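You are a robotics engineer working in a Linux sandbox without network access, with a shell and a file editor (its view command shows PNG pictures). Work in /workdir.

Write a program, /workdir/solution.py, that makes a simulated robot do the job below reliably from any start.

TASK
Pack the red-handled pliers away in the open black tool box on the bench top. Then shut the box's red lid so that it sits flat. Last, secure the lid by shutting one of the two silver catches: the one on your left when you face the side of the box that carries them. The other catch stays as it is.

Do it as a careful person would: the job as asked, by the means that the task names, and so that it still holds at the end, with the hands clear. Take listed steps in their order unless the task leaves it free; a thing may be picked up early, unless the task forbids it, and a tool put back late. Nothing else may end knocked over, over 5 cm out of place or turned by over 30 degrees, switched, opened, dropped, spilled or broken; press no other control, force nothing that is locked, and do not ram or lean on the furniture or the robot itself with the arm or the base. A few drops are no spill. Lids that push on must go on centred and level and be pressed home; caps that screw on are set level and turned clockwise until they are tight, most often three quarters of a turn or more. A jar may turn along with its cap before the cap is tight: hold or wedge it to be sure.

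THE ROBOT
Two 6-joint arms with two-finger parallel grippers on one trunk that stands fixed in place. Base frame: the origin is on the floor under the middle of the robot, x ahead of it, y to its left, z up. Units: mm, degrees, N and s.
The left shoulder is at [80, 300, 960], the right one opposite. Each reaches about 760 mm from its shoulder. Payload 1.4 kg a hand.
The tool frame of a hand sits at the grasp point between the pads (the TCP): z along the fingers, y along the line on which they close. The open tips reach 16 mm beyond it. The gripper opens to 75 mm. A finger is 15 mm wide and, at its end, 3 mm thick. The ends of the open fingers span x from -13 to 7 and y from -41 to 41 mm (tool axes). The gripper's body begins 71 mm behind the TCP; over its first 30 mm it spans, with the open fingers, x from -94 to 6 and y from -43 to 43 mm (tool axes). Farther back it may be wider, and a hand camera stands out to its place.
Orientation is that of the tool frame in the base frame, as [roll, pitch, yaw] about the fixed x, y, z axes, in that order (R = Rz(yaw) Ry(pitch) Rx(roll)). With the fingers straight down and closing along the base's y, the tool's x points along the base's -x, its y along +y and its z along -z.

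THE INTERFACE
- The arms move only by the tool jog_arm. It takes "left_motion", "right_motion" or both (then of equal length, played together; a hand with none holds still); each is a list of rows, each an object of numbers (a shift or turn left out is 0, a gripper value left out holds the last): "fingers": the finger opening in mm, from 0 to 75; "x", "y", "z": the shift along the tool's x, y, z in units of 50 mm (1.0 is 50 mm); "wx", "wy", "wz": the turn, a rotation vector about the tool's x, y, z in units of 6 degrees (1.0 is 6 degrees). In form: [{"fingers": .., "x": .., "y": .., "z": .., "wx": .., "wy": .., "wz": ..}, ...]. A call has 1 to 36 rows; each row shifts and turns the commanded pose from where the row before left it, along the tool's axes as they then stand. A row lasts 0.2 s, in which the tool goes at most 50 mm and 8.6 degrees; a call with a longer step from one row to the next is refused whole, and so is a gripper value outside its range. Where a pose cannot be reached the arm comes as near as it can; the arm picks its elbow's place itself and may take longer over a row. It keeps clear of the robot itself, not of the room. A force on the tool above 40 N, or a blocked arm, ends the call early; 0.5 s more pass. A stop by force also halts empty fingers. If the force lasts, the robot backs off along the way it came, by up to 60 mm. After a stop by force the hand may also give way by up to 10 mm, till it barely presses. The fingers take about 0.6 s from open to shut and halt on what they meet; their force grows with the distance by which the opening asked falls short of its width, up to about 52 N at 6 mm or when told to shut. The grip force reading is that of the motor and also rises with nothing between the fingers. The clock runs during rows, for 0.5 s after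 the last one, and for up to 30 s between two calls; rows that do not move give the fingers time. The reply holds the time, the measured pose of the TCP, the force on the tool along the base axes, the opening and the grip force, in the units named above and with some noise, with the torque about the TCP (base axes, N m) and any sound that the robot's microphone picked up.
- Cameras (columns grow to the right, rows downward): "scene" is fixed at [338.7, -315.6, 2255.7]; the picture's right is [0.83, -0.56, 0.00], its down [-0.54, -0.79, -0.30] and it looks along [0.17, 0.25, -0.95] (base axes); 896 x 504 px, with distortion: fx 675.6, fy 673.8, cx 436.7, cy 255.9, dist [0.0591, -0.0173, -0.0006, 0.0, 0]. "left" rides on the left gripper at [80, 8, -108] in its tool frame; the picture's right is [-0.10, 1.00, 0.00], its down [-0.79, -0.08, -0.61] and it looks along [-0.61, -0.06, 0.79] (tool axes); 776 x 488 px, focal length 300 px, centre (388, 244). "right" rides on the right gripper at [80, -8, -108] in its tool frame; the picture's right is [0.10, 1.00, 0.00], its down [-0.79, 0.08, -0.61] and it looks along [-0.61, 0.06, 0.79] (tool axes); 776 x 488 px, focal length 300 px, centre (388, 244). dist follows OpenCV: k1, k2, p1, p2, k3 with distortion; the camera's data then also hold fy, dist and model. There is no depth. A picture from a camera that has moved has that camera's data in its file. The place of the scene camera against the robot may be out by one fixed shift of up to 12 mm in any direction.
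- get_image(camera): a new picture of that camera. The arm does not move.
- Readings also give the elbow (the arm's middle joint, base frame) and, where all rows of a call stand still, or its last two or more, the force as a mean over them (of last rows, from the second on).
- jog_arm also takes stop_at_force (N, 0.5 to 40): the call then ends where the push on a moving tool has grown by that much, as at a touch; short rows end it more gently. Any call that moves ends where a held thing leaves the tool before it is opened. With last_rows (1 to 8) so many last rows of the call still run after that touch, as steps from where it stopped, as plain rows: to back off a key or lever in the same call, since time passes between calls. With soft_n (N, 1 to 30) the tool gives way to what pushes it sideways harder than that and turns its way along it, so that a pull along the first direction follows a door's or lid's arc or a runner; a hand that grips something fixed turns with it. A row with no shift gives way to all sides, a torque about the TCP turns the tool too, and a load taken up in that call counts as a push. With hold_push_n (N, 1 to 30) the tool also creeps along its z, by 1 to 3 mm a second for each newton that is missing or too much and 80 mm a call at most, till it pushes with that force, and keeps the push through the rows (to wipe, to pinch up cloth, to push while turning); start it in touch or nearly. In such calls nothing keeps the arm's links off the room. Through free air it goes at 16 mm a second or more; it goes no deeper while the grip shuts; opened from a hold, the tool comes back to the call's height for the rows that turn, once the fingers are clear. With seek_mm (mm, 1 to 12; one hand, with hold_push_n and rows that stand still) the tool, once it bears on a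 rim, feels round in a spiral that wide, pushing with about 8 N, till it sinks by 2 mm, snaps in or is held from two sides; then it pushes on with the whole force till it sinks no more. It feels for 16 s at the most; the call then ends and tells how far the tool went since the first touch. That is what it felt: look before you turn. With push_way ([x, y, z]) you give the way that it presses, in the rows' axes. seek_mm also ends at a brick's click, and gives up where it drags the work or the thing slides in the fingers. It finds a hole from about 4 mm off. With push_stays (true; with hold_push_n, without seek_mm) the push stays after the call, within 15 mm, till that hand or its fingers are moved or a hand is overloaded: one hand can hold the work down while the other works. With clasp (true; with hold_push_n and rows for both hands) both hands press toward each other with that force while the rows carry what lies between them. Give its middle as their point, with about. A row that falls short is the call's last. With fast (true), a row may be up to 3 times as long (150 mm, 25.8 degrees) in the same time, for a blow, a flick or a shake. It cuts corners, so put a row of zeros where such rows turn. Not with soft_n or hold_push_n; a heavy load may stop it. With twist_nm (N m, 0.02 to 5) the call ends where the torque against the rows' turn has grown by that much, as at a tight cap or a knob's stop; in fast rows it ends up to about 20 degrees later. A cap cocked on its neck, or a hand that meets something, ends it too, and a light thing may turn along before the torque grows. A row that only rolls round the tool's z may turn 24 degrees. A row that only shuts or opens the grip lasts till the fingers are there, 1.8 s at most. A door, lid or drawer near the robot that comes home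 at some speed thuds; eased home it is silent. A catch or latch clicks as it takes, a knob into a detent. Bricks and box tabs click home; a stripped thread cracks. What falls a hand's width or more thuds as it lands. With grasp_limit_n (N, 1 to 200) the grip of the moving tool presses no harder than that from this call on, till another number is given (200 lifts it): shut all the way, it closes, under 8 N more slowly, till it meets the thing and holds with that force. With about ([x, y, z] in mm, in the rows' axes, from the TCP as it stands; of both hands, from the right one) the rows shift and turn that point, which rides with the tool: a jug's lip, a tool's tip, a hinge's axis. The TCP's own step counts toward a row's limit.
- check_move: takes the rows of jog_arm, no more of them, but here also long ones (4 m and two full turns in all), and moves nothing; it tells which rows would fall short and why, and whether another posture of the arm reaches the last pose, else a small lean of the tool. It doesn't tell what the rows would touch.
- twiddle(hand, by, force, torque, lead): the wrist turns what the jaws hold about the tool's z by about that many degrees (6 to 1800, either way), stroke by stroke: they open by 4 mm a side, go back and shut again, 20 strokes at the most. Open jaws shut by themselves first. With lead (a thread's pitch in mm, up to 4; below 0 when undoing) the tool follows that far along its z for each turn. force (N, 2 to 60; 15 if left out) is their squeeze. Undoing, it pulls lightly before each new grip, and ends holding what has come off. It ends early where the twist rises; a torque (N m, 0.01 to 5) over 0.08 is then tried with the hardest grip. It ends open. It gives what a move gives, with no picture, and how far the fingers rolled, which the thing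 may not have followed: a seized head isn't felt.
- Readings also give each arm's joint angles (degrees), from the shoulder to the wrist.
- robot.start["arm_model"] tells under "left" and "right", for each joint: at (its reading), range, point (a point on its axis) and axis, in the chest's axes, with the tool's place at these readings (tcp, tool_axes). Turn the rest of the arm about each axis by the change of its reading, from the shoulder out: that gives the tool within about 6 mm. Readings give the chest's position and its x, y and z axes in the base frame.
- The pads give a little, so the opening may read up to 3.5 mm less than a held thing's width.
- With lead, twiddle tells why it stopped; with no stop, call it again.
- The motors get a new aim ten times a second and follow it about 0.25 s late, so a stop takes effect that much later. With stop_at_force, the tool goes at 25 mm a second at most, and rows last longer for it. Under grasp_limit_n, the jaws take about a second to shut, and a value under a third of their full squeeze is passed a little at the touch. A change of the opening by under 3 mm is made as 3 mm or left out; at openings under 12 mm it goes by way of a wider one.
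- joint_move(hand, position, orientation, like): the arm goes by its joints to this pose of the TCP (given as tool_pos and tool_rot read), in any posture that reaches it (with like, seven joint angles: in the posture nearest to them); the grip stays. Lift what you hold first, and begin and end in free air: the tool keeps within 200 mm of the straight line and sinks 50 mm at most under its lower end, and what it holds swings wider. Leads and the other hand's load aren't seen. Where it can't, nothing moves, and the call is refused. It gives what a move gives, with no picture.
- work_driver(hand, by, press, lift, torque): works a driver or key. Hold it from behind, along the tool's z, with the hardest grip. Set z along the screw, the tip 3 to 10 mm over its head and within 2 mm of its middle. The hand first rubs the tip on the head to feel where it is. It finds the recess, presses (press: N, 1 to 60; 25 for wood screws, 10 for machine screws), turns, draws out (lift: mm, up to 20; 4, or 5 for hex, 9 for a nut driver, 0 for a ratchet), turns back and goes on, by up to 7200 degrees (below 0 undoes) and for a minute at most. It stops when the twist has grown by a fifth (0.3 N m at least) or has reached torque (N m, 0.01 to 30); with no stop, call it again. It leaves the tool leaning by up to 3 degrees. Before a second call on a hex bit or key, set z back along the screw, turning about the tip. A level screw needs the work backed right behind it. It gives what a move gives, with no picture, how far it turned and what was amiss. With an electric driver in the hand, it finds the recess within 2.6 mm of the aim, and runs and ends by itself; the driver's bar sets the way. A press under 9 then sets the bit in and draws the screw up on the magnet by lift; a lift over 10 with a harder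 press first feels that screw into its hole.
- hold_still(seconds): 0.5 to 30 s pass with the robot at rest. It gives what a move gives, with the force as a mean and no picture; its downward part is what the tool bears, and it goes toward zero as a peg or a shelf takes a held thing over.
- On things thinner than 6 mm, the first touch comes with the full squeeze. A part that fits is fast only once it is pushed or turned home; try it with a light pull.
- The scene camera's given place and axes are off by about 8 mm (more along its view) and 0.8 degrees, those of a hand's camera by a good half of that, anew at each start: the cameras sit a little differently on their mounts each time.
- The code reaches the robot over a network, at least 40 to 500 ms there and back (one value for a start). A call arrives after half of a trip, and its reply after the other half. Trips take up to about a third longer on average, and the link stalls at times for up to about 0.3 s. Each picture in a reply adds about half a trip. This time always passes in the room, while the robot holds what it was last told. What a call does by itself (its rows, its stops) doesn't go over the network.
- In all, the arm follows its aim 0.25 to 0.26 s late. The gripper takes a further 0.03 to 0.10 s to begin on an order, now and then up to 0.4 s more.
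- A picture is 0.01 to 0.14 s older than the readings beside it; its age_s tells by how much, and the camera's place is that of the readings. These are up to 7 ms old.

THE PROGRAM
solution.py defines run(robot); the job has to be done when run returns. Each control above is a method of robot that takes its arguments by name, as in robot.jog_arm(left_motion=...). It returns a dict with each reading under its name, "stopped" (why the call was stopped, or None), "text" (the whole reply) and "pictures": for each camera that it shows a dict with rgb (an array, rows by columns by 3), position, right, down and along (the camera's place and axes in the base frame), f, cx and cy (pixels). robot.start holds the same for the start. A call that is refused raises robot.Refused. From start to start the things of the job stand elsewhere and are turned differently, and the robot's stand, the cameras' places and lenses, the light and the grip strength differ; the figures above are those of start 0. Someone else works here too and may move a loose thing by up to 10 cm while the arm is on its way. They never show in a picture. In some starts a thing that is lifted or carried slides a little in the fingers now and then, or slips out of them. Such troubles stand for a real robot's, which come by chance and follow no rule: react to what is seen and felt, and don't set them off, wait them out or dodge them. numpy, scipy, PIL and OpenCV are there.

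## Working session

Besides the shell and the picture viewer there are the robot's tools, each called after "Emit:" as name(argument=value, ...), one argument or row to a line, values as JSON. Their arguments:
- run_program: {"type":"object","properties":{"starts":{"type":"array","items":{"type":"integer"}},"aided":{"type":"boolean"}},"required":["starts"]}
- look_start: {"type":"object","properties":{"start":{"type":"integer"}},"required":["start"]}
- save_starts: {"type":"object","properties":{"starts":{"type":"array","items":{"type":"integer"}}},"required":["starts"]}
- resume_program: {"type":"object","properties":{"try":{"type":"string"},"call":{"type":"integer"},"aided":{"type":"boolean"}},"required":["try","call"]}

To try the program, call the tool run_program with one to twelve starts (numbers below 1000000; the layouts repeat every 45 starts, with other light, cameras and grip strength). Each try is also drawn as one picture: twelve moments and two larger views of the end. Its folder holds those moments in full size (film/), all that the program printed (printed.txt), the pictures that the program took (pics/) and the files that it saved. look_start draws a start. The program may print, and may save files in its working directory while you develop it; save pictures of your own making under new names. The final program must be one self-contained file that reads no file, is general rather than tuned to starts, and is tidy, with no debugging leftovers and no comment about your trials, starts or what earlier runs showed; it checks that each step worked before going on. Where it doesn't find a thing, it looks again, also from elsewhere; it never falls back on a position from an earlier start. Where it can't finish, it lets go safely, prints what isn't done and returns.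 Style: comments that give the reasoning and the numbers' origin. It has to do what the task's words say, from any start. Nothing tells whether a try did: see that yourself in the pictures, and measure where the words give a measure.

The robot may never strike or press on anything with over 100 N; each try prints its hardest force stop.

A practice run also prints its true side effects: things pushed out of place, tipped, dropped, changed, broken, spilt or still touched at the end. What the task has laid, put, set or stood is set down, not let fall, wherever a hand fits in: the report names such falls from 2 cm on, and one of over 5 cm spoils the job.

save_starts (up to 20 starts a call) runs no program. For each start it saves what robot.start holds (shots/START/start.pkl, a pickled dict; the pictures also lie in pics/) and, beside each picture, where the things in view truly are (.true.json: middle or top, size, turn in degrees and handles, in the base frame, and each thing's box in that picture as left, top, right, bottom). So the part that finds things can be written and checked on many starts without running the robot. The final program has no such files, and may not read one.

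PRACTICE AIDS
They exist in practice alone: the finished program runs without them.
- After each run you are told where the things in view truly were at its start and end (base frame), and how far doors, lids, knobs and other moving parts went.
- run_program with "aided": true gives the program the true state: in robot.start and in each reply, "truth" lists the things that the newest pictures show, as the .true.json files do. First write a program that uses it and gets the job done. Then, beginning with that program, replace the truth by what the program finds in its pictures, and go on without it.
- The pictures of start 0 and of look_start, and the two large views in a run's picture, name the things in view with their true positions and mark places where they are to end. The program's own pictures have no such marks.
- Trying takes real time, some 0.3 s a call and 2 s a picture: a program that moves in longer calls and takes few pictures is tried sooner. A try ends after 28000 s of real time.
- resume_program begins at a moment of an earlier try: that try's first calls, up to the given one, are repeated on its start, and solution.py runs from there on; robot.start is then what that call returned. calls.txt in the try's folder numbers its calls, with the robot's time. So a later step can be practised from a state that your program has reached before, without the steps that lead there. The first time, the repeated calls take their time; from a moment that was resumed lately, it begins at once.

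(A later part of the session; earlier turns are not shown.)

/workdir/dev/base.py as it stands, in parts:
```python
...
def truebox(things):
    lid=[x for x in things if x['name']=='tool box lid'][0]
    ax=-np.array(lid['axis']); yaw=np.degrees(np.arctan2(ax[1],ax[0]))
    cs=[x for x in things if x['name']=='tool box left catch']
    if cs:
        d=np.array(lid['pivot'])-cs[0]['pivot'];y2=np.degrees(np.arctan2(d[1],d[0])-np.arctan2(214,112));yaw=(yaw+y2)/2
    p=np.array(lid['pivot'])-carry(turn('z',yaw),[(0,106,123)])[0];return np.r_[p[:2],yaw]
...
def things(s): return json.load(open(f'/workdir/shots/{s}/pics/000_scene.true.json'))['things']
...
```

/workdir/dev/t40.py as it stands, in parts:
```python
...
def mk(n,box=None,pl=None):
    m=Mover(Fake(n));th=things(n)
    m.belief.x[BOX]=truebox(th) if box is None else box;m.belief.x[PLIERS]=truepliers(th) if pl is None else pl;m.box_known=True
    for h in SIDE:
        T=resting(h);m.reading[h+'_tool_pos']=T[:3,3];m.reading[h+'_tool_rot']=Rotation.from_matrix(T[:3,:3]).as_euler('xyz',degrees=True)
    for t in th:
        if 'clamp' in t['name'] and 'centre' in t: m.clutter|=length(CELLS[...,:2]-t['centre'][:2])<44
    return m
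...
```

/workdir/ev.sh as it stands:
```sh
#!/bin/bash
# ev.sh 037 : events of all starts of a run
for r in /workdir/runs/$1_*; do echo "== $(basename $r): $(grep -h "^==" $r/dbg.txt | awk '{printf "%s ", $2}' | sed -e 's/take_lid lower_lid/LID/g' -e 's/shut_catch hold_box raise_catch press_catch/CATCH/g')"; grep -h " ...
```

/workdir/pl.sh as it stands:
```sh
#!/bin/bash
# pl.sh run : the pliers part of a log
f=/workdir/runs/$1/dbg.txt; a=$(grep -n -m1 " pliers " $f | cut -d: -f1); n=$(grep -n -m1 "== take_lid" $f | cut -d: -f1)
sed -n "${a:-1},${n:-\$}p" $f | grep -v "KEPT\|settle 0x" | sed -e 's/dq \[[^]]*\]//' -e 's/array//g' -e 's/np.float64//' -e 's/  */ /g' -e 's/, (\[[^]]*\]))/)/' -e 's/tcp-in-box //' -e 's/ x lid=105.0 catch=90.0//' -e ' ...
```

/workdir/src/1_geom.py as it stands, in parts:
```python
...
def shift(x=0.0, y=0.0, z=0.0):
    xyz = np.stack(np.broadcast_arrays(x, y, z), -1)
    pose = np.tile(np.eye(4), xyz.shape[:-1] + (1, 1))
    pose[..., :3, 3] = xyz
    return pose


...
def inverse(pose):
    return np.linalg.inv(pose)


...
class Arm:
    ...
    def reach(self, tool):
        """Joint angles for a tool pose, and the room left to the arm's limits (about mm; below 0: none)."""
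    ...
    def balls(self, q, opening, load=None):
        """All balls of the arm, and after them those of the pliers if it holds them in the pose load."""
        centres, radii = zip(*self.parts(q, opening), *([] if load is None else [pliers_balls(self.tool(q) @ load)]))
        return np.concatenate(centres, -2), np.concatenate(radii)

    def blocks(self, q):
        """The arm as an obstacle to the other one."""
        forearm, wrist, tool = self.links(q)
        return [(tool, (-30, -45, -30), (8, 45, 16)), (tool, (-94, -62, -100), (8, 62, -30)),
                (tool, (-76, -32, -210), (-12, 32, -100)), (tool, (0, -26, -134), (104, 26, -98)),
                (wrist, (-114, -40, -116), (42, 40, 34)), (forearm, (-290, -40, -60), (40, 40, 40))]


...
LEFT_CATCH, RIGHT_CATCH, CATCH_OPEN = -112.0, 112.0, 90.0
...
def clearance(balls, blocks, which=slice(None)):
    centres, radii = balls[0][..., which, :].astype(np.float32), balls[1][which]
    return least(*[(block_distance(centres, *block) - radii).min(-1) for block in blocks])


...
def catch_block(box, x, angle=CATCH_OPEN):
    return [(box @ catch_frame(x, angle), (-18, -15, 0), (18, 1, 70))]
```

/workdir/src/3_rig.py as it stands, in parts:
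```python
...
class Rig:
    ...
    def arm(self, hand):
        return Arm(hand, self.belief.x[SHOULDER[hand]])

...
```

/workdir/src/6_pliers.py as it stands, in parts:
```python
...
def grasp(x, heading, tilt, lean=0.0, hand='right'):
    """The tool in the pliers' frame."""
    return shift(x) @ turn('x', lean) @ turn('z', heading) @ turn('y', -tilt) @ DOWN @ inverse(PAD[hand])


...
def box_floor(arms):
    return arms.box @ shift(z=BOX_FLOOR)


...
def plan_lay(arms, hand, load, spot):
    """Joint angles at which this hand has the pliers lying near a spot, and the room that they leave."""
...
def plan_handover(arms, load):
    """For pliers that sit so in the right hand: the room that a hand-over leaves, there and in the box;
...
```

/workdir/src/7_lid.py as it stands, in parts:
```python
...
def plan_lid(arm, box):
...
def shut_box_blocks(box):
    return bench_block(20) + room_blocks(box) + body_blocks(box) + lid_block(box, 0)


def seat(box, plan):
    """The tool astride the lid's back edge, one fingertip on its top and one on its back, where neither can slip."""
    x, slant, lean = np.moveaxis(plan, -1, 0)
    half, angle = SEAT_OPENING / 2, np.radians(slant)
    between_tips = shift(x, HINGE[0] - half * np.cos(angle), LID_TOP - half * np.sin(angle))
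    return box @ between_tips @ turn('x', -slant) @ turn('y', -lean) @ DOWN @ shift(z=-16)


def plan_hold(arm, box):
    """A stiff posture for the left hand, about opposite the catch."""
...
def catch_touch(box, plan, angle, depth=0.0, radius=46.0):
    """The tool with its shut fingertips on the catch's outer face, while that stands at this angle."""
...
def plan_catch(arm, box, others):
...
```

Emit:
run_program(
  starts=[140,147,152,153,155,156,157,158,159,160,161,162],
  aided=true,
)

```text
start 140: the program ran to its end; ended at 278 s after 122 calls; force stops 0; side effects: none; picture: runs/059_start140/film.png
truly, at the start (base frame, mm): pliers middle [605.0, -219.0, 868.0], turned 60.0 degrees; tool box top [676.0, 58.0, 863.0], turned -18.0 degrees; tool box lid middle [731.0, 225.0, 1078.0], turned to 105.0 degrees (shut 0.0, open 105.0); tool box left catch middle [525.0, -43.0, 939.0], turned to 90.0 degrees (shut 0.0, open 90.0); oily hose clamp middle [630.0, -376.0, 866.0], turned 0.0 degrees; oily hose clamp middle [630.0, -506.0, 866.0], turned 0.0 degrees; rubber mallet middle [600.0, 550.0, 889.0], turned -80.0 degrees; greasy bearing middle [550.0, -650.0, 866.0], turned 0.0 degrees; tool box right catch middle [737.0, -113.0, 939.0], turned to 90.0 degrees (shut 0.0, open 90.0); greasy bearing middle [550.0, -710.0, 866.0], turned 0.0 degrees; tool box middle [676.0, 58.0, 921.0], turned -18.0 degrees
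truly, at the end (base frame, mm): tool box lid middle [675.0, 54.0, 1026.0], turned to -0.0 degrees (shut 0.0, open 105.0); tool box left catch middle [532.0, -21.0, 986.0], turned to 0.0 degrees (shut 0.0, open 90.0); rubber mallet middle [600.0, 550.0, 889.0], turned -80.0 degrees; oily hose clamp middle [630.0, -376.0, 866.0], turned 0.0 degrees; oily hose clamp middle [630.0, -506.0, 866.0], turned 0.0 degrees; greasy bearing middle [550.0, -650.0, 866.0], turned 0.0 degrees
truly, parts that move: tool box lid turns from 0 (shut) to 105 (open) degrees: 105 at the start, -0 to 105 on the way, -0 at the end; tool box left catch turns from 0 (shut) to 90 (open) degrees: 90 at the start, -0 to 90 on the way, 0 at the end; tool box right catch turns from 0 (shut) to 90 (open) degrees: 90 at the start, 90 to 90 on the way, 90 at the end; ultrasonic bath timer knob turns from 0 (shut) to 270 (open) degrees: 0 at the start, 0 to 0 on the way, 0 at the end; spray bottle trigger turns from 0 (shut) to 20 (open) degrees: -0 at the start, -0 to -0 on the way, -0 at the end; ultrasonic bath power button slides from 0 (shut) to 2 (open) mm: -0 at the start, -0 to -0 on the way, -0 at the end

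start 147: the program ran to its end; ended at 323 s after 142 calls; force stops 0; side effects: none; picture: runs/059_start147/film.png
truly, at the start (base frame, mm): pliers middle [640.0, -130.0, 868.0], turned -17.0 degrees; tool box top [684.0, 144.0, 863.0], turned 0.0 degrees; tool box lid middle [683.0, 319.0, 1078.0], turned to 105.0 degrees (shut 0.0, open 105.0); tool box left catch middle [573.0, 0.0, 939.0], turned to 90.0 degrees (shut 0.0, open 90.0); oily hose clamp middle [630.0, -426.0, 866.0], turned 0.0 degrees; rubber mallet middle [600.0, 500.0, 889.0], turned -80.0 degrees; oily hose clamp middle [630.0, -556.0, 866.0], turned 0.0 degrees; tool box middle [684.0, 144.0, 921.0], turned 0.0 degrees; greasy bearing middle [550.0, -700.0, 866.0], turned 0.0 degrees
truly, at the end (base frame, mm): tool box lid middle [684.0, 140.0, 1026.0], turned to -0.0 degrees (shut 0.0, open 105.0); tool box left catch middle [573.0, 23.0, 986.0], turned to 0.0 degrees (shut 0.0, open 90.0); rubber mallet middle [600.0, 500.0, 889.0], turned -80.0 degrees; oily hose clamp middle [630.0, -426.0, 866.0], turned 0.0 degrees
truly, parts that move: tool box lid turns from 0 (shut) to 105 (open) degrees: 105 at the start, -0 to 105 on the way, -0 at the end; tool box left catch turns from 0 (shut) to 90 (open) degrees: 90 at the start, -0 to 90 on the way, 0 at the end; tool box right catch turns from 0 (shut) to 90 (open) degrees: 90 at the start, 90 to 90 on the way, 90 at the end

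start 152: the program ran to its end; ended at 332 s after 134 calls; force stops 0; side effects: none; picture: runs/059_start152/film.png
truly, at the start (base frame, mm): pliers middle [745.0, -241.0, 868.0], turned 46.0 degrees; tool box top [694.0, 160.0, 863.0], turned -17.0 degrees; tool box lid middle [746.0, 328.0, 1078.0], turned to 105.0 degrees (shut 0.0, open 105.0); tool box left catch middle [545.0, 57.0, 939.0], turned to 90.0 degrees (shut 0.0, open 90.0); oily hose clamp middle [680.0, -376.0, 866.0], turned 0.0 degrees; rubber mallet middle [650.0, 550.0, 889.0], turned -80.0 degrees; tool box middle [694.0, 160.0, 921.0], turned -17.0 degrees; oily hose clamp middle [680.0, -506.0, 866.0], turned 0.0 degrees
truly, at the end (base frame, mm): tool box lid middle [693.0, 156.0, 1026.0], turned to -0.0 degrees (shut 0.0, open 105.0); tool box left catch middle [552.0, 78.0, 986.0], turned to 0.0 degrees (shut 0.0, open 90.0); oily hose clamp middle [680.0, -376.0, 866.0], turned 0.0 degrees; rubber mallet middle [650.0, 550.0, 889.0], turned -80.0 degrees
truly, parts that move: tool box lid turns from 0 (shut) to 105 (open) degrees: 105 at the start, -0 to 105 on the way, -0 at the end; tool box left catch turns from 0 (shut) to 90 (open) degrees: 90 at the start, -0 to 90 on the way, 0 at the end; tool box right catch turns from 0 (shut) to 90 (open) degrees: 90 at the start, 90 to 90 on the way, 90 at the end; spray bottle trigger turns from 0 (shut) to 20 (open) degrees: -0 at the start, -0 to -0 on the way, -0 at the end; ultrasonic bath timer knob turns from 0 (shut) to 270 (open) degrees: 0 at the start, 0 to 0 on the way, 0 at the end

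start 153: the program ran to its end; ended at 355 s after 135 calls; force stops 0; side effects: none; picture: runs/059_start153/film.png
truly, at the start (base frame, mm): pliers middle [685.0, -256.0, 868.0], turned -80.0 degrees; tool box top [681.0, 66.0, 863.0], turned -31.0 degrees; tool box lid middle [771.0, 217.0, 1078.0], turned to 105.0 degrees (shut 0.0, open 105.0); tool box left catch middle [512.0, 1.0, 939.0], turned to 90.0 degrees (shut 0.0, open 90.0); rubber mallet middle [650.0, 500.0, 889.0], turned -80.0 degrees; oily hose clamp middle [680.0, -426.0, 866.0], turned 0.0 degrees; tool box right catch middle [704.0, -114.0, 939.0], turned to 90.0 degrees (shut 0.0, open 90.0); tool box middle [681.0, 66.0, 921.0], turned -31.0 degrees; oily hose clamp middle [680.0, -556.0, 866.0], turned 0.0 degrees
truly, at the end (base frame, mm): tool box lid middle [679.0, 63.0, 1026.0], turned to -0.0 degrees (shut 0.0, open 105.0); tool box left catch middle [523.0, 20.0, 986.0], turned to 0.0 degrees (shut 0.0, open 90.0); rubber mallet middle [650.0, 500.0, 889.0], turned -80.0 degrees; oily hose clamp middle [680.0, -426.0, 866.0], turned 0.0 degrees
truly, parts that move: tool box lid turns from 0 (shut) to 105 (open) degrees: 105 at the start, -0 to 105 on the way, -0 at the end; tool box left catch turns from 0 (shut) to 90 (open) degrees: 90 at the start, -0 to 90 on the way, 0 at the end; tool box right catch turns from 0 (shut) to 90 (open) degrees: 90 at the start, 90 to 90 on the way, 90 at the end; ultrasonic bath timer knob turns from 0 (shut) to 270 (open) degrees: 0 at the start, 0 to 0 on the way, 0 at the end; ultrasonic bath power button slides from 0 (shut) to 2 (open) mm: -0 at the start, -0 to -0 on the way, -0 at the end

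start 155: the program ran to its end; ended at 322 s after 107 calls; force stops 0; side effects: none; picture: runs/059_start155/film.png
truly, at the start (base frame, mm): pliers middle [660.0, -310.0, 868.0], turned 19.0 degrees; tool box top [691.0, -36.0, 863.0], turned 18.0 degrees; tool box lid middle [637.0, 131.0, 1078.0], turned to 105.0 degrees (shut 0.0, open 105.0); tool box left catch middle [628.0, -206.0, 939.0], turned to 90.0 degrees (shut 0.0, open 90.0); rubber mallet middle [650.0, 350.0, 889.0], turned -80.0 degrees; tool box middle [691.0, -36.0, 921.0], turned 18.0 degrees; oily hose clamp middle [680.0, -576.0, 866.0], turned 0.0 degrees
truly, at the end (base frame, mm): tool box lid middle [691.0, -39.0, 1026.0], turned to -0.0 degrees (shut 0.0, open 105.0); tool box left catch middle [619.0, -183.0, 986.0], turned to 0.0 degrees (shut 0.0, open 90.0); rubber mallet middle [650.0, 350.0, 889.0], turned -80.0 degrees
truly, parts that move: tool box lid turns from 0 (shut) to 105 (open) degrees: 105 at the start, -0 to 105 on the way, -0 at the end; tool box left catch turns from 0 (shut) to 90 (open) degrees: 90 at the start, -0 to 90 on the way, 0 at the end; tool box right catch turns from 0 (shut) to 90 (open) degrees: 90 at the start, 90 to 90 on the way, 90 at the end

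start 156: the program ran to its end; ended at 281 s after 126 calls; force stops 0; side effects: none; picture: runs/059_start156/film.png
truly, at the start (base frame, mm): pliers middle [693.0, -345.0, 868.0], turned -146.0 degrees; tool box top [680.0, 99.0, 863.0], turned 21.0 degrees; tool box lid middle [617.0, 263.0, 1078.0], turned to 105.0 degrees (shut 0.0, open 105.0); tool box left catch middle [626.0, -74.0, 939.0], turned to 90.0 degrees (shut 0.0, open 90.0); oily hose clamp middle [680.0, -476.0, 866.0], turned 0.0 degrees; rubber mallet middle [650.0, 450.0, 889.0], turned -80.0 degrees; oily hose clamp middle [680.0, -606.0, 866.0], turned 0.0 degrees; tool box middle [680.0, 99.0, 921.0], turned 21.0 degrees
truly, at the end (base frame, mm): tool box lid middle [682.0, 95.0, 1026.0], turned to -0.0 degrees (shut 0.0, open 105.0); tool box left catch middle [618.0, -53.0, 986.0], turned to 0.0 degrees (shut 0.0, open 90.0); rubber mallet middle [650.0, 450.0, 889.0], turned -80.0 degrees
truly, parts that move: tool box lid turns from 0 (shut) to 105 (open) degrees: 105 at the start, -0 to 105 on the way, -0 at the end; tool box left catch turns from 0 (shut) to 90 (open) degrees: 90 at the start, -0 to 90 on the way, 0 at the end; tool box right catch turns from 0 (shut) to 90 (open) degrees: 90 at the start, 90 to 90 on the way, 90 at the end; ultrasonic bath timer knob turns from 0 (shut) to 270 (open) degrees: 0 at the start, 0 to 0 on the way, 0 at the end; ultrasonic bath power button slides from 0 (shut) to 2 (open) mm: -0 at the start, -0 to -0 on the way, -0 at the end

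start 157: the program ran to its end; ended at 289 s after 132 calls; force stops 0; side effects: none; picture: runs/059_start157/film.png
truly, at the start (base frame, mm): pliers middle [670.0, -185.0, 868.0], turned -127.0 degrees; tool box top [707.0, 194.0, 863.0], turned 18.0 degrees; tool box lid middle [654.0, 361.0, 1078.0], turned to 105.0 degrees (shut 0.0, open 105.0); tool box left catch middle [643.0, 24.0, 939.0], turned to 90.0 degrees (shut 0.0, open 90.0); oily hose clamp middle [680.0, -376.0, 866.0], turned 0.0 degrees; oily hose clamp middle [680.0, -506.0, 866.0], turned 0.0 degrees; rubber mallet middle [650.0, 550.0, 889.0], turned -80.0 degrees; greasy bearing middle [600.0, -650.0, 866.0], turned 0.0 degrees; tool box middle [707.0, 194.0, 921.0], turned 18.0 degrees
truly, at the end (base frame, mm): tool box lid middle [709.0, 188.0, 1026.0], turned to -0.0 degrees (shut 0.0, open 105.0); tool box left catch middle [638.0, 43.0, 986.0], turned to 0.0 degrees (shut 0.0, open 90.0); rubber mallet middle [650.0, 550.0, 889.0], turned -80.0 degrees; oily hose clamp middle [680.0, -376.0, 866.0], turned 0.0 degrees
truly, parts that move: tool box lid turns from 0 (shut) to 105 (open) degrees: 105 at the start, -0 to 105 on the way, -0 at the end; tool box left catch turns from 0 (shut) to 90 (open) degrees: 90 at the start, 0 to 90 on the way, 0 at the end; tool box right catch turns from 0 (shut) to 90 (open) degrees: 90 at the start, 90 to 90 on the way, 90 at the end; ultrasonic bath timer knob turns from 0 (shut) to 270 (open) degrees: 0 at the start, 0 to 0 on the way, 0 at the end

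start 158: the program ran to its end; ended at 325 s after 118 calls; force stops 0; side effects: none; picture: runs/059_start158/film.png
truly, at the start (base frame, mm): pliers middle [746.0, -262.0, 868.0], turned 169.0 degrees; tool box top [679.0, -35.0, 863.0], turned -4.0 degrees; tool box lid middle [691.0, 140.0, 1078.0], turned to 105.0 degrees (shut 0.0, open 105.0); tool box left catch middle [558.0, -170.0, 939.0], turned to 90.0 degrees (shut 0.0, open 90.0); rubber mallet middle [600.0, 500.0, 889.0], turned -80.0 degrees; oily hose clamp middle [630.0, -426.0, 866.0], turned 0.0 degrees; oily hose clamp middle [630.0, -556.0, 866.0], turned 0.0 degrees; tool box middle [679.0, -35.0, 921.0], turned -4.0 degrees; tool box right catch middle [781.0, -185.0, 939.0], turned to 90.0 degrees (shut 0.0, open 90.0); steel angle bracket middle [810.0, 350.0, 885.0], turned -70.0 degrees; greasy bearing middle [550.0, -700.0, 866.0], turned 0.0 degrees
truly, at the end (base frame, mm): tool box lid middle [679.0, -39.0, 1026.0], turned to -0.0 degrees (shut 0.0, open 105.0); tool box left catch middle [559.0, -147.0, 986.0], turned to 0.0 degrees (shut 0.0, open 90.0); rubber mallet middle [600.0, 500.0, 889.0], turned -80.0 degrees; oily hose clamp middle [630.0, -426.0, 866.0], turned 0.0 degrees; oily hose clamp middle [630.0, -556.0, 866.0], turned 0.0 degrees
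truly, parts that move: tool box lid turns from 0 (shut) to 105 (open) degrees: 105 at the start, -0 to 105 on the way, -0 at the end; tool box left catch turns from 0 (shut) to 90 (open) degrees: 90 at the start, -0 to 90 on the way, 0 at the end; tool box right catch turns from 0 (shut) to 90 (open) degrees: 90 at the start, 88.7 to 90 on the way, 90 at the end; ultrasonic bath timer knob turns from 0 (shut) to 270 (open) degrees: 0 at the start, 0 to 0 on the way, 0 at the end; ultrasonic bath power button slides from 0 (shut) to 2 (open) mm: -0 at the start, -0 to -0 on the way, -0 at the end

start 159: the program ran to its end; ended at 294 s after 122 calls; force stops 0; side effects: none; picture: runs/059_start159/film.png
truly, at the start (base frame, mm): pliers middle [737.0, -442.0, 868.0], turned 87.0 degrees; tool box top [684.0, -38.0, 863.0], turned 5.0 degrees; tool box lid middle [670.0, 137.0, 1078.0], turned to 105.0 degrees (shut 0.0, open 105.0); tool box left catch middle [584.0, -189.0, 939.0], turned to 90.0 degrees (shut 0.0, open 90.0); rubber mallet middle [600.0, 450.0, 889.0], turned -80.0 degrees; greasy bearing middle [550.0, -750.0, 866.0], turned 0.0 degrees; oily hose clamp middle [630.0, -606.0, 866.0], turned 0.0 degrees; oily hose clamp middle [630.0, -476.0, 866.0], turned 0.0 degrees; greasy bearing middle [550.0, -810.0, 866.0], turned 0.0 degrees; tool box middle [684.0, -38.0, 921.0], turned 5.0 degrees
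truly, at the end (base frame, mm): tool box lid middle [684.0, -42.0, 1026.0], turned to -0.0 degrees (shut 0.0, open 105.0); tool box left catch middle [582.0, -167.0, 986.0], turned to 0.0 degrees (shut 0.0, open 90.0); rubber mallet middle [600.0, 450.0, 889.0], turned -80.0 degrees; oily hose clamp middle [630.0, -476.0, 866.0], turned 0.0 degrees
truly, parts that move: tool box lid turns from 0 (shut) to 105 (open) degrees: 105 at the start, -0 to 105 on the way, -0 at the end; tool box left catch turns from 0 (shut) to 90 (open) degrees: 90 at the start, -0 to 90 on the way, 0 at the end; tool box right catch turns from 0 (shut) to 90 (open) degrees: 90 at the start, 90 to 90 on the way, 90 at the end; ultrasonic bath timer knob turns from 0 (shut) to 270 (open) degrees: 0 at the start, 0 to 0 on the way, 0 at the end; spray bottle trigger turns from 0 (shut) to 20 (open) degrees: -0 at the start, -0 to -0 on the way, -0 at the end

start 160: the program ran to its end; ended at 396 s after 157 calls; force stops 0; side effects: none; picture: runs/059_start160/film.png
truly, at the start (base frame, mm): pliers middle [584.0, -216.0, 868.0], turned 120.0 degrees; tool box top [701.0, 96.0, 863.0], turned 21.0 degrees; tool box lid middle [639.0, 260.0, 1078.0], turned to 105.0 degrees (shut 0.0, open 105.0); tool box left catch middle [646.0, -77.0, 939.0], turned to 90.0 degrees (shut 0.0, open 90.0); rubber mallet middle [600.0, 500.0, 889.0], turned -80.0 degrees; oily hose clamp middle [630.0, -556.0, 866.0], turned 0.0 degrees; tool box middle [701.0, 96.0, 921.0], turned 21.0 degrees
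truly, at the end (base frame, mm): tool box lid middle [701.0, 95.0, 1026.0], turned to -0.0 degrees (shut 0.0, open 105.0); tool box left catch middle [635.0, -52.0, 986.0], turned to 0.0 degrees (shut 0.0, open 90.0); rubber mallet middle [600.0, 500.0, 889.0], turned -80.0 degrees; oily hose clamp middle [630.0, -556.0, 866.0], turned 0.0 degrees
truly, parts that move: tool box lid turns from 0 (shut) to 105 (open) degrees: 105 at the start, -0 to 105 on the way, -0 at the end; tool box left catch turns from 0 (shut) to 90 (open) degrees: 90 at the start, -0 to 90 on the way, 0 at the end; tool box right catch turns from 0 (shut) to 90 (open) degrees: 90 at the start, 90 to 90 on the way, 90 at the end

start 161: the program ran to its end; ended at 237 s after 101 calls; force stops 0; side effects: none; picture: runs/059_start161/film.png
truly, at the start (base frame, mm): pliers middle [640.0, -294.0, 868.0], turned 38.0 degrees; tool box top [682.0, 5.0, 863.0], turned -17.0 degrees; tool box lid middle [733.0, 173.0, 1078.0], turned to 105.0 degrees (shut 0.0, open 105.0); tool box left catch middle [533.0, -100.0, 939.0], turned to 90.0 degrees (shut 0.0, open 90.0); rubber mallet middle [650.0, 450.0, 889.0], turned -80.0 degrees; oily hose clamp middle [680.0, -476.0, 866.0], turned 0.0 degrees; tool box right catch middle [748.0, -164.0, 939.0], turned to 90.0 degrees (shut 0.0, open 90.0); tool box middle [682.0, 5.0, 921.0], turned -17.0 degrees; oily hose clamp middle [680.0, -606.0, 866.0], turned 0.0 degrees
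truly, at the end (base frame, mm): tool box lid middle [681.0, 1.0, 1026.0], turned to -0.0 degrees (shut 0.0, open 105.0); tool box left catch middle [540.0, -78.0, 986.0], turned to 0.0 degrees (shut 0.0, open 90.0); rubber mallet middle [650.0, 450.0, 889.0], turned -80.0 degrees
truly, parts that move: tool box lid turns from 0 (shut) to 105 (open) degrees: 105 at the start, -0 to 105 on the way, -0 at the end; tool box left catch turns from 0 (shut) to 90 (open) degrees: 90 at the start, -0 to 90 on the way, 0 at the end; tool box right catch turns from 0 (shut) to 90 (open) degrees: 90 at the start, 90 to 90 on the way, 90 at the end

start 162: the program ran to its end; ended at 317 s after 133 calls; force stops 0; side effects: none; picture: runs/059_start162/film.png
truly, at the start (base frame, mm): pliers middle [684.0, -181.0, 868.0], turned -75.0 degrees; tool box top [685.0, 169.0, 863.0], turned -8.0 degrees; tool box lid middle [710.0, 343.0, 1078.0], turned to 105.0 degrees (shut 0.0, open 105.0); tool box left catch middle [554.0, 43.0, 939.0], turned to 90.0 degrees (shut 0.0, open 90.0); oily hose clamp middle [630.0, -426.0, 866.0], turned 0.0 degrees; rubber mallet middle [600.0, 500.0, 889.0], turned -80.0 degrees; oily hose clamp middle [630.0, -556.0, 866.0], turned 0.0 degrees; tool box middle [685.0, 169.0, 921.0], turned -8.0 degrees
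truly, at the end (base frame, mm): tool box lid middle [685.0, 166.0, 1026.0], turned to -0.0 degrees (shut 0.0, open 105.0); tool box left catch middle [557.0, 67.0, 986.0], turned to 0.0 degrees (shut 0.0, open 90.0); rubber mallet middle [600.0, 500.0, 889.0], turned -80.0 degrees; oily hose clamp middle [630.0, -426.0, 866.0], turned 0.0 degrees; oily hose clamp middle [630.0, -556.0, 866.0], turned 0.0 degrees
truly, parts that move: tool box lid turns from 0 (shut) to 105 (open) degrees: 105 at the start, -0 to 105 on the way, -0 at the end; tool box left catch turns from 0 (shut) to 90 (open) degrees: 90 at the start, -0 to 90 on the way, 0 at the end; tool box right catch turns from 0 (shut) to 90 (open) degrees: 90 at the start, 90 to 90 on the way, 90 at the end; vice jaw slides from 0 (shut) to 80 (open) mm: -0 at the start, -0 to -0 on the way, -0 at the end; ultrasonic bath timer knob turns from 0 (shut) to 270 (open) degrees: 0 at the start, 0 to 0 on the way, 0 at the end
```

```bash
cd /workdir && ./ev.sh 059; for f in runs/059*/dbg.txt; do awk -v f=$f '/^== pick_up/{p=$0; sub(/.*\[ */,"",p)} /^== /{s=$2; if(s=="hand_over") face=$4} s=="hand_over" && /grip left \(0,\)/{w=$(NF-1); printf "%s face %s w %s pick %s\n", substr(f,6,length(f)-13), face, w, p} ' $f; done; ./pl.sh 059_start158 150 | head -60
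```

```text
== 059_start140: pick_up hand_over lay_down lay_down LID CATCH 
   #116 ['left']  stopped in row 6 (left hand): the held thing left the tool []
 #73 pliers True (68, 92) tries 16 [697.9  48.7 157.6] 1 [([710.0, 52.0, 872.0], 158.0)]
== 059_start147: pick_up pick_up hand_over lay_down LID CATCH 
   #32 ['right']  stopped in row 11 (right hand): the held thing left the tool []
   #136 ['left']  stopped in row 5 (left hand): the held thing left the tool []
 #89 pliers True (67, 92) tries 16 [626.6 154.4 349.1] 0 [([628.0, 157.0, 872.0], -10.0)]
== 059_start152: nudge pick_up hand_over lay_down LID CATCH 
   #128 ['left']  stopped in row 6 (left hand): the held thing left the tool []
 #85 pliers True (60, 92) tries 16 [718.5 159.1 183.8] 0 [([728.0, 176.0, 872.0], -176.0)]
== 059_start153: nudge pick_up hand_over lay_down LID CATCH 
   #125 ['left', 'right']  stopped in row 9 (left hand): the arm was blocked ['heard: click']
 #85 pliers True (60, 92) tries 16 [686.2  68.4 354.3] 1 [([690.0, 79.0, 872.0], -8.0)]
== 059_start155: pick_up lay_down LID CATCH 
   #101 ['left']  stopped in row 5 (left hand): the held thing left the tool []
 #55 pliers True (76, 92) tries 8 [703.2  -4.5  44.9] 0 [([708.0, -7.0, 872.0], 44.0)]
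== 059_start156: pick_up hand_over lay_down LID CATCH 
   #120 ['left']  stopped in row 5 (left hand): the held thing left the tool []
 #71 pliers True (74, 92) tries 8 [630.   96.  174.3] 0 [([622.0, 102.0, 872.0], 175.0)]
== 059_start157: pick_up hand_over lay_down LID CATCH 
   #122 ['left', 'right']  stopped in row 14 (left hand): the held thing left the tool ['heard: click']
 #70 pliers True (59, 92) tries 16 [725.8 176.2 354.1] 0 [([719.0, 171.0, 872.0], -5.0)]
== 059_start158: pick_up pick_up lay_down lay_down LID CATCH 
   #108 ['left', 'right']  stopped in row 9 (right hand): the arm was blocked ['heard: click']
 #66 pliers True (62, 92) tries 16 [ 714.6  -27.3 -168. ] 0 [([718.0, -15.0, 872.0], -167.0)]
== 059_start159: nudge pick_up lay_down LID CATCH 
   #114 ['right']  stopped in row 5 (left hand): the held thing left the tool []
 #67 pliers True (67, 92) tries 16 [717.4 -53.8 158.8] 0 [([730.0, -35.0, 872.0], 159.0)]
== 059_start160: pick_up pick_up lay_down pick_up hand_over lay_down LID CATCH 
   #147 ['left', 'right']  stopped in row 7 (right hand): the arm was blocked ['heard: click']
 #104 pliers True (63, 92) tries 16 [637.7  96.7 173.9] 0 [([641.0, 93.0, 872.0], 175.0)]
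== 059_start161: pick_up lay_down LID CATCH 
   #91 ['left', 'right']  stopped in row 13 (left hand): the held thing left the tool ['heard: click']
 #51 pliers True (69, 92) tries 16 [729.7  44.2 332.9] 0 [([726.0, 36.0, 872.0], -26.0)]
== 059_start162: nudge pick_up hand_over lay_down LID CATCH 
   #127 ['left']  stopped in row 3 (left hand): the held thing left the tool []
 #80 pliers True (70, 92) tries 16 [708.9 142.6 159.2] 1 [([721.0, 155.0, 872.0], 161.0)]
059_start140 face 0 w 26.0 pick -46.   0.  38.   0.]
059_start147 face 180 w 24.6 pick -26.   0.  32.   4.]
059_start152 face 0 w 24.5 pick -46.   0.  38.   0.]
059_start153 face 180 w 53.2 pick 49.  0. 43. 10.]
059_start156 face 180 w 53.7 pick 49. 180.  38.  10.]
059_start157 face 0 w 52.6 pick 49. 180.  38.  10.]
059_start160 face 180 w 54.1 pick 49. 180.  43.   0.]
059_start162 face 0 w 23.1 pick -46.   0.  38.   0.]
 #22 pliers True (89, 92) tries 8 [ 736.6 -281.7 168.1] 0 [([746, -262, 868], 169)]
 #23 t=73 r to [ 638. -307.7 994.9] err [ 1.2 1.2 -4.1] F [-2.8, -0.6, -2] w 74.9 
 #24 look right True (29, 37) tries 1 box [676. -41.4 -4.3] moved [ 0. -0.2 0.2] [-0.9 0.1 0.1 3. 0.2 1.9] [-0.9 -1.9 0.1]
 #24 pliers True (79, 92) tries 1 [ 739.1 -279.2 168.3] 1 [([746, -262, 868], 169)]
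== pick_up #24 [ 49. 180. 38. -10.]
 #25 grip right ((50.02658887232211),) {} -> 50 0.0
 #26 t=81 r to [ 673.8 -269. 912.2] err [-0.6 0.6 3.2] F [-0.9, -0.5, 0] w 50 
 #27 look right True (39, 56) tries 1 box [675.9 -42.3 -4.3] moved [-0.2 3.1 -0.6] [-0.9 0.2 0.1 2.9 0.2 2.2] [-1.4 -1. 0. ]
 #27 pliers True (73, 92) tries 9 [ 691.8 -254.1 -148. ] 18 [([694, -236, 868], -138)]
 #28 truth pliers@[694, -236, 868]/-138.0/1 ol box@[679, -35, 921]/-4.0/0
 #29 t=90 r to [ 615.4 -300.7 996.8] err [-1.6 2.5 -1.1] F [-6.1, 1.6, -2.4] w 50 
 #30 look right False (10, 23) tries 1 box [675.1 -41.7 -4.2] moved [0. 0. 0.] [-0.8 0.2 0.1 2.9 0.1 2.2] [-2.2 -1. -0.1]
 #30 pliers True (84, 90) tries 1 [ 690.8 -254.6 -148.2] 19 [([694, -236, 868], -138)]
== pick_up #30 [ 49. 180. 38. 0.]
 #31 grip right ((50.97578684197082),) {} -> 50 0.2
 #32 t=100 r to [ 634.7 -289.4 912.5] err [ 0.3 -1. 1.6] F [-2.7, -0.5, -0.1] w 50 
 #33 look right True (39, 42) tries 1 box [674.7 -41.7 -4.2] moved [ 1.3 -0.9 0.6] [-0.9 0.2 0.1 2.9 0.2 2.4] [-1.1 -1.4 0.2]
 #33 pliers True (60, 78) tries 9 [ 691.8 -256.3 -147.9] 18 [([694, -236, 868], -138)]
 #34 t=104 r to [ 635.9 -291.3 912.5] err [-0.2 0.1 2.6] F [0.8, 1, -0.2] w 50 
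 #35 settle 1x err [0. 1. 0.5]
 #36 t=109 r to [ 644.3 -286.1 873.9] err [0.5 0.2 3.3] F [-2.9, -1.2, 2.4] w 50 
 #37 t=111 r to [ 644.8 -285.9 877.2] err [-0.5 0. -0.8] F [-4.8, 0.3, 2.8] w 50 ('push', [0, 0, -2])
 #38 grip right (0,) {} -> 23.8 53.4
 #39 t=116 r to [ 635.9 -291.3 912.5] err [ -3.5 0.9 -12.8] F [1.9, 0.2, -4.4] w 23.8 
 #40 truth pliers@[689, -242, 886]/-147.0/3 ol box@[679, -35, 921]/-4.0/0
 plan_landing right 22.9 points 1 steep 6 tilt [44, 44]
== lay_down #40 right 
 plan_landing right 22.9 points 1 steep 6 tilt [44, 44]
 #41 t=126 r to [ 641.8 -53.8 1137. ] err [-3.1 1. -3.3] F [-12.3, -5.4, -8.9] w 23.8 
 #42 see_swing right True best 46 79 as is 15 42 moved [ 3.8 -0.3 -4. -0.3 -53.4 0.3]
 #43 truth pliers@[698, -17, 1100]/-162.0/23 ol box@[679, -35, 921]/-4.0/0
 plan_landing right 13.3 points 7 steep 22 tilt [69, 45]
== lay_down #43 right 
 plan_landing right 13.3 points 7 steep 22 tilt [69, 45]
 #44 t=133 r to [ 613.9 -58. 1144.6] err [ 0.8 3. -13.8] F [0.1, -0.9, -3.6] w 23.8 
 #45 see_swing right False best 43 78 as is 43 77 moved [ 0. 0. 0. -0. 0. -0.]
 #46 look right True (47, 48) tries 1 box [674.4 -41.5 -4.2] moved [ 0. 0.3 -2.8] [-0.9 0.2 0.1 3.4 -0.1 2.2] [-0.5 -1.1 -0.7]
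 #47 t=138 r to [ 613.6 -57.8 1144.6] err [ 1.4 0.3 -13.2] F [6, 3.5, 0.4] w 23.8 
 #48 settle 1x err [-1.3 -0.1 -0.4]
 #49 t=143 r to [ 630.6 -51.5 1105. ] err [-3.6 -0.2 9.1] F [-1, -1, -0.9] w 23.8 
 #50 t=145 r to [ 644.3 -47.1 1064.2] err [-2.5 1.5 8.5] F [-7.8, -4.3, -5.2] w 23.8 
 #51 t=148 r to [ 654.5 -44.4 1022.4] err [-1.8 0.9 10.1] F [3.6, 1.8, 1.3] w 23.8 
 #52 t=150 r to [661.4 -43.5 980.2] err [-1.9 2.3 12.3] F [-0.4, 0.4, -0.2] w 23.8 
 #53 t=153 r to [664.7 -44.3 937.8] err [-1.4 1.5 12.2] F [-2.1, -0.2, -0.8] w 23.8 
 #54 grip right (0, 15) {} -> 24.5 18.4
 #55 t=156 r to [662.1 -45.6 916.6] err [ 7.8 4.8 38.6] F [-6.4, -2.2, 0.4] w 24.5 
 #56 t=159 r to [657.9 -46.6 900.6] err [ 8.1 5.7 33.6] F [-7.6, -3, -1] w 24.1 
 #57 t=161 r to [656.2 -46.9 884.1] err [ 8.6 6.2 31.6] F [-8.9, -3.9, -1] w 24.1 
 #58 t=164 r to [656.2 -46.9 875.8] err [ 7.2 5.9 28.8] F [-9.2, -4.2, -2] w 24.1 
 #59 t=166 r to [663.4 -41. 904.6] err [ -5.9 -1. -13.3] F [0.2, -0.1, -0.3] w 24.1 ('push', [0, 0, -4])
 #60 grip right (0, 2) {} -> 24.5 5.3
 #61 t=170 r to [656.2 -46.9 875.8] err [-2.1 2.1 4. ] F [5.8, 3.2, 2.9] w 24.5 ('push', [0, 0, -3])
 #62 grip right (41.8,) {} -> 41.4 0.2
 #63 t=180 r to [ 613.6 -57.8 1144.6] err [0.4 0.5 7.9] F [0.5, -0.3, -2.5] w 41.4 
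 #64 truth pliers@[718, -15, 872]/-167.0/1 ol box@[679, -35, 921]/-4.0/0
 #65 t=186 r to [ 533.3 -89.6 1101.3] err [-0.4 0.9 2.1] F [-6.7, -1.5, -3.8] w 41.4 
 #66 look right True (68, 95) tries 1 box [674.3 -41.5 -4.3] moved [1.3 0.7 2.2] [-0.9 0.2 0.1 3. -0.1 2. ] [-0.1 -1. 0.4]
 #66 pliers True (62, 92) tries 16 [ 714.6 -27.3 -168. ] 0 [([718, -15, 872], -167)]
 #67 t=193 r to [ 270. -340. 1010.] err [0.9 1. 1.2] F [2.9, 0.1, 1.1] w 41.4 
 #68 t=198 l to [ 347.7 21.9 1128.7] err [-0.2 -1.6 -0.7] F [-0.8, 4.1, -2.3] w 74.9 
```

```bash
cd /workdir && ./pl.sh 059_start160 150 | head -52; grep -h "truth" runs/059_start158/dbg.txt | cut -c1-150
```

```text
 #22 pliers True (91, 92) tries 8 [ 571. -222.1 120.4] 0 [([584, -216, 868], 120)]
 #23 t=76 r to [ 496.5 -193. 1002.9] err [-0.2 0.4 1.7] F [-6.4, -3.9, -2.8] w 75 
 #24 look right False (24, 29) tries 1 box [696.5 93.6 20.4] moved [0. 0. 0.] [-0.2 -0.2 -0.1 0.1 0.6 -1.9] [-7.7 -0.6 -0.2]
 #24 pliers True (85, 92) tries 1 [ 571.7 -222. 120.3] 0 [([584, -216, 868], 120)]
== pick_up #24 [ 49. 180. 38. 0.]
 #25 grip right ((50.006895246505934),) {} -> 49.9 0.0
 #26 t=85 r to [ 538.4 -165.1 912.5] err [-1.4 -0.6 0.8] F [-7.3, -4.1, -1.7] w 49.9 
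 #27 look right False (0, 0) tries 1 box [696.5 93.7 20.4] moved [0. 0. 0.] [-0.2 -0.1 -0.1 0. 0.5 -1.9] [-8. -0.6 -0.4]
 #27 pliers True (49, 71) tries 25 [ 575.7 -272.6 85.2] 5 [([592, -267, 868], 87)]
 #28 truth pliers@[592, -267, 868]/87.0/1 ol box@[701, 96, 921]/21.0/0
 #29 t=96 r to [ 502.9 -231.5 998.4] err [-1.1 0.5 -2.3] F [4.2, 3.3, 1.9] w 49.9 
 #30 look right True (46, 54) tries 1 box [696.6 93.4 20.4] moved [0.2 2.2 0.5] [-0.1 -0.2 -0.1 -0.1 0.4 -2. ] [-8.6 0.1 -0. ]
 #30 pliers True (79, 92) tries 1 [ 577. -268.6 84.6] 4 [([592, -267, 868], 87)]
== pick_up #30 [ 49. 180. 0. -10.]
 #31 grip right ((50.22911931245672),) {} -> 49.9 0.1
 #32 t=106 r to [ 577.4 -217.4 918.6] err [-0.7 -0.7 3.9] F [-6.8, -1, -1.5] w 49.9 
 #33 look right False (0, 0) tries 1 box [696.6 93.1 20.4] moved [0. 0. 0.] [-0.1 -0.2 -0. -0.1 0.4 -1.9] [-8.6 -0.1 -0.2]
 #33 pliers True (60, 74) tries 1 [ 574.1 -268.2 84.7] 5 [([592, -267, 868], 87)]
 #34 t=108 r to [ 574.5 -217. 918.6] err [-0. 0.6 -4.5] F [7.8, 0, 1.4] w 49.9 
 #35 settle 1x err [-0.9 -0.8 -2. ]
 #36 t=112 r to [ 577.3 -217.2 876.9] err [0.1 0.2 4.7] F [2.1, -0.2, 1.7] w 49.9 
 #37 t=114 r to [ 577.4 -217. 881.5] err [-0.3 0. -0.3] F [6.4, 0.3, 4.9] w 49.9 ('push', [0, 0, -2])
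 #38 grip right (0,) {} -> 24.2 51.1
 #39 t=119 r to [ 574.5 -217. 918.6] err [-1.7 0.7 0.8] F [-3.7, -0.3, -4.1] w 24.2 
 #40 truth pliers@[588, -266, 906]/87.0/1 ol box@[701, 96, 921]/21.0/0
 plan_landing right -20 points 1 steep 21 tilt [46, 46]
== lay_down #40 right 
 plan_landing right 19.3 points 1 steep 14 tilt [30, 30]
 #41 t=125 r to [ 553.4 -177.3 990.7] err [-4.9 -0.4 -0.2] F [-7.9, -0.9, -5.4] w 24 
 #42 see_swing right False best 13 29 as is 13 20 moved [0. 0. 0. 0. 0. 0.]
 #43 look right True (70, 92) tries 1 box [696.4 92.9 20.4] moved [ 1.4 -1. -1.5] [-0.1 -0.1 0. -0.1 0.7 -1.4] [-7. -0.4 -0.8]
 #44 t=129 r to [ 553. -177.5 990.7] err [-1.7 1.3 -5.1] F [3.4, -0.5, -0.9] w 24 
 #45 settle 1x err [ 0.3 -0.9 3.2]
 #46 t=132 r to [ 561.1 -178.2 970.9] err [-2.5 -0.4 7.8] F [-0.1, 0.5, -0.2] w 24 
 #47 t=134 r to [ 568.1 -179.1 950.7] err [-2.2 -0.1 2.4] F [1.9, 0.6, -0.2] w 24 
 #48 t=136 r to [ 573.9 -180.2 930.3] err [-1.9 -0.8 6.1] F [0.1, 0.5, -0.7] w 24 
 #49 t=137 r to [ 578.6 -181.4 909.6] err [-1.3 -1. 6.3] F [1.1, 0.6, 0] w 24 
 #50 t=139 r to [ 582.2 -182.7 888.9] err [-1.9 -0.6 5.7] F [-1.6, 0.2, -0.5] w 24 
 #51 t=141 r to [ 583.1 -183.2 882.2] err [-1.3 -1.2 5.3] F [-3.4, 0.3, -1.8] w 24 
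 #52 t=143 r to [ 581.8 -184.4 887.5] err [-1.7 -0.9 -5. ] F [3.6, 0.5, 3.1] w 24 ('push', [0, 0, -4])
 #53 grip right (0, 2) {} -> 24.8 4.8
 #54 t=146 r to [ 583.1 -183.2 882.2] err [-3.5 -0.4 -0.4] F [-5.7, -0.8, 0.4] w 24.8 ('push', [0, 0, -3])
 #55 grip right (42,) {} -> 41.8 0.0
 #56 t=152 r to [ 553. -177.5 990.7] err [ 0.3 -0.9 -0.4] F [0.4, -0.5, -1.9] w 41.8 
 #57 truth pliers@[640, -172, 868]/173.0/1 ol box@[701, 96, 921]/21.0/0
 #58 t=163 r to [ 515.8 -225.5 999.9] err [ 0.5 0.4 -3.6] F [4.3, 0.9, 0.5] w 41.8 
 #59 look right False (0, 0) tries 1 box [696.4 92.9 20.4] moved [0. 0. 0.] [-0.1 -0.1 0. -0.1 0.7 -1.4] [-7. -0.4 -0.8]
 #59 pliers True (56, 58) tries 9 [ 640.6 -187.9 172.9] 0 [([640, -172, 868], 173)]
== pick_up #59 [ 49. 180. 43. 0.]
 #60 grip right ((50.00498125496232),) {} -> 49.8 0.1
 #61 t=172 r to [ 573.6 -179.5 910.9] err [-0.2 -0.7 1.2] F [-2.3, -0.7, 0.4] w 49.8 
 #62 look right True (85, 97) tries 1 box [699.3 88.6 20.2] moved [0.9 1.8 0. ] [-0.3 -0.1 -0. 0. 0.7 -1.7] [-4.5 -1.5 -0.5]
 #28 truth pliers@[694, -236, 868]/-138.0/1 x lid=105.0 catch=90.0 ol box@[679, -35, 921]/-4.0/0
 #40 truth pliers@[689, -242, 886]/-147.0/3 x lid=105.0 catch=90.0 ol box@[679, -35, 921]/-4.0/0
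 #43 truth pliers@[698, -17, 1100]/-162.0/23 x lid=105.0 catch=90.0 ol box@[679, -35, 921]/-4.0/0
 #64 truth pliers@[718, -15, 872]/-167.0/1 x lid=105.0 catch=90.0 ol box@[679, -35, 921]/-4.0/0
 #78 truth pliers@[718, -15, 872]/-167.0/1 x lid=105.0 catch=90.0 ol box@[679, -35, 921]/-4.0/0
 #84 truth pliers@[718, -15, 872]/-167.0/1 x lid=-0.0 catch=90.0 ol box@[679, -35, 921]/-4.0/0
 #93 truth pliers@[718, -16, 872]/-167.0/1 x lid=-0.0 catch=90.0 ol box@[679, -35, 921]/-4.0/0
 #100 truth x lid=-0.0 catch=3.6 ol box@[679, -35, 921]/-4.0/0
 #109 truth x lid=-0.0 catch=-0.0 ol box@[679, -35, 921]/-4.0/0
 #110 truth x lid=-0.0 catch=-0.0 ol box@[679, -35, 921]/-4.0/0
```

```bash
cd /workdir && cp -r src old/src_059 && cat > dev/t79.py <<'EOF'
__name__='x';exec(open('/workdir/dev/t40.py').read())
_mx=maximise;last=[]
def maximise(*a,**k):
    r=_mx(*a,**k);last.append(r[1]);return r
def rooms_catch(arm,box,others,plan):
    out=[]
    for angle,depth,back in [(90,-20,60),(90,-20,0),(60,0,0),(30,0,0),(0,0,50),(0,0,0)]:
        q,room=arm.reach(catch_touch(box,plan,angle,depth)@shift(z=-back));b=arm.balls(q,0);out.append((room,clearance(b,others)))
    return np.min(out,0)
if sys.argv[1]=='list':
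    B=np.array([truebox(things(n)) for n in range(30)]);print(B[np.argsort(B[:,2])].astype(int).tolist());sys.exit()
x=float(sys.argv[1])
for y in (-50,70,200):
  for yaw in (-35,-20,0,20,32):
    m=mk(0,box=(x,y,yaw));box=m.box;L,R=m.arm('left'),m.arm('right')
    plan_lid(L,box);lid=last[-1];ph=plan_hold(L,box);q,hr=L.reach(seat(box,ph));hold=last[-1]
    others=shut_box_blocks(box)+catch_block(box,RIGHT_CATCH)+L.blocks(q);pc=plan_catch(R,box,others)
    load=inverse(grasp(49,180,38));r=plan_lay(m,'right',load,box_floor(m))[1];l=plan_handover(m,load)[0]
    print(x,y,yaw,'lid %.0f hold %.0f (reach %.0f) catch'%(lid,hold,hr),rooms_catch(R,box,others,pc),'lay R %.0f L %.0f'%(r,l),flush=True)
EOF
python3 dev/t79.py list; (timeout 550 python3 dev/t79.py 650 > /tmp/a.txt 2>&1 &  timeout 550 python3 dev/t79.py 728 > /tmp/b.txt 2>&1; wait); cat /tmp/a.txt /tmp/b.txt
```

```text
[[680, 65, -30], [705, 46, -30], [675, -14, -26], [675, 58, -18], [694, 159, -17], [682, 4, -16], [668, 122, -11], [716, 65, -9], [685, 169, -8], [720, 81, -5], [678, -34, -3], [651, 187, -1], [710, 127, 0], [660, -19, 0], [685, 46, 0], [710, -2, 0], [684, 144, 0], [696, 152, 1], [723, 64, 1], [708, 163, 2], [677, -30, 4], [684, -37, 4], [667, 70, 7], [691, -43, 9], [713, 10, 13], [707, 193, 17], [690, -35, 18], [701, 95, 20], [680, 99, 21], [682, 130, 21]]
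650.0 -50 -35 lid 35 hold 7 (reach 25) catch [25.1 19.7] lay R 23 L 13
650.0 -50 -20 lid 35 hold 10 (reach 33) catch [43.  18.5] lay R 23 L 17
650.0 -50 0 lid 35 hold 13 (reach 45) catch [24.8 15.3] lay R 24 L 10
650.0 -50 20 lid 14 hold 14 (reach 166) catch [13.1 -0.2] lay R 24 L 0
650.0 -50 32 lid -199 hold 14 (reach 127) catch [-105.6   15.8] lay R 24 L -22
650.0 70 -35 lid 35 hold 7 (reach 53) catch [26.1 19.2] lay R 1 L 20
650.0 70 -20 lid 35 hold 9 (reach 61) catch [33.  16.8] lay R 13 L 21
650.0 70 0 lid 35 hold 13 (reach 62) catch [25.4 14.8] lay R 22 L 20
650.0 70 20 lid 34 hold 14 (reach 150) catch [26.1 11.7] lay R 22 L 12
650.0 70 32 lid 1 hold 15 (reach 160) catch [10.7  3.2] lay R 22 L -2
650.0 200 -35 lid 34 hold 5 (reach 42) catch [37.1 19.2] lay R -9 L 23
650.0 200 -20 lid 35 hold 8 (reach 73) catch [57.7 18.8] lay R -9 L 23
650.0 200 0 lid 35 hold 11 (reach 64) catch [65.1 15. ] lay R -4 L 23
650.0 200 20 lid 35 hold 14 (reach 85) catch [22.8 11.7] lay R -1 L 23
650.0 200 32 lid 29 hold 15 (reach 147) catch [24.9 12.1] lay R -3 L 12
728.0 -50 -35 lid 35 hold 2 (reach 25) catch [43.3 15.1] lay R 2 L 8
728.0 -50 -20 lid 35 hold 6 (reach 27) catch [51.4 15. ] lay R 11 L 8
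728.0 -50 0 lid 35 hold 11 (reach 26) catch [23.  13.6] lay R 19 L -0
728.0 -50 20 lid 29 hold 14 (reach 86) catch [ -3.6 -13.5] lay R 20 L -21
728.0 -50 32 lid -77 hold 14 (reach 136) catch [-371.9   -9.7] lay R 20 L -42
728.0 70 -35 lid 35 hold 3 (reach 25) catch [47.4 15.3] lay R -9 L 21
728.0 70 -20 lid 35 hold 6 (reach 25) catch [58.9 14.9] lay R -9 L 22
728.0 70 0 lid 35 hold 11 (reach 25) catch [32.7 14.7] lay R -0 L 21
728.0 70 20 lid 34 hold 14 (reach 120) catch [12.3  1.4] lay R -0 L 10
728.0 70 32 lid 15 hold 14 (reach 165) catch [-0.9 -8.1] lay R -1 L -6
728.0 200 -35 lid 34 hold -5 (reach 35) catch [75.4 16.9] lay R -118 L 21
728.0 200 -20 lid 35 hold 6 (reach 25) catch [89.2 14.9] lay R -71 L 23
728.0 200 0 lid 35 hold 10 (reach 39) catch [40.  14.3] lay R -45 L 21
728.0 200 20 lid 35 hold 13 (reach 51) catch [65.8 13.8] lay R -65 L 21
728.0 200 32 lid 35 hold 14 (reach 142) catch [ 2.4 -7.4] lay R -98 L 14
```

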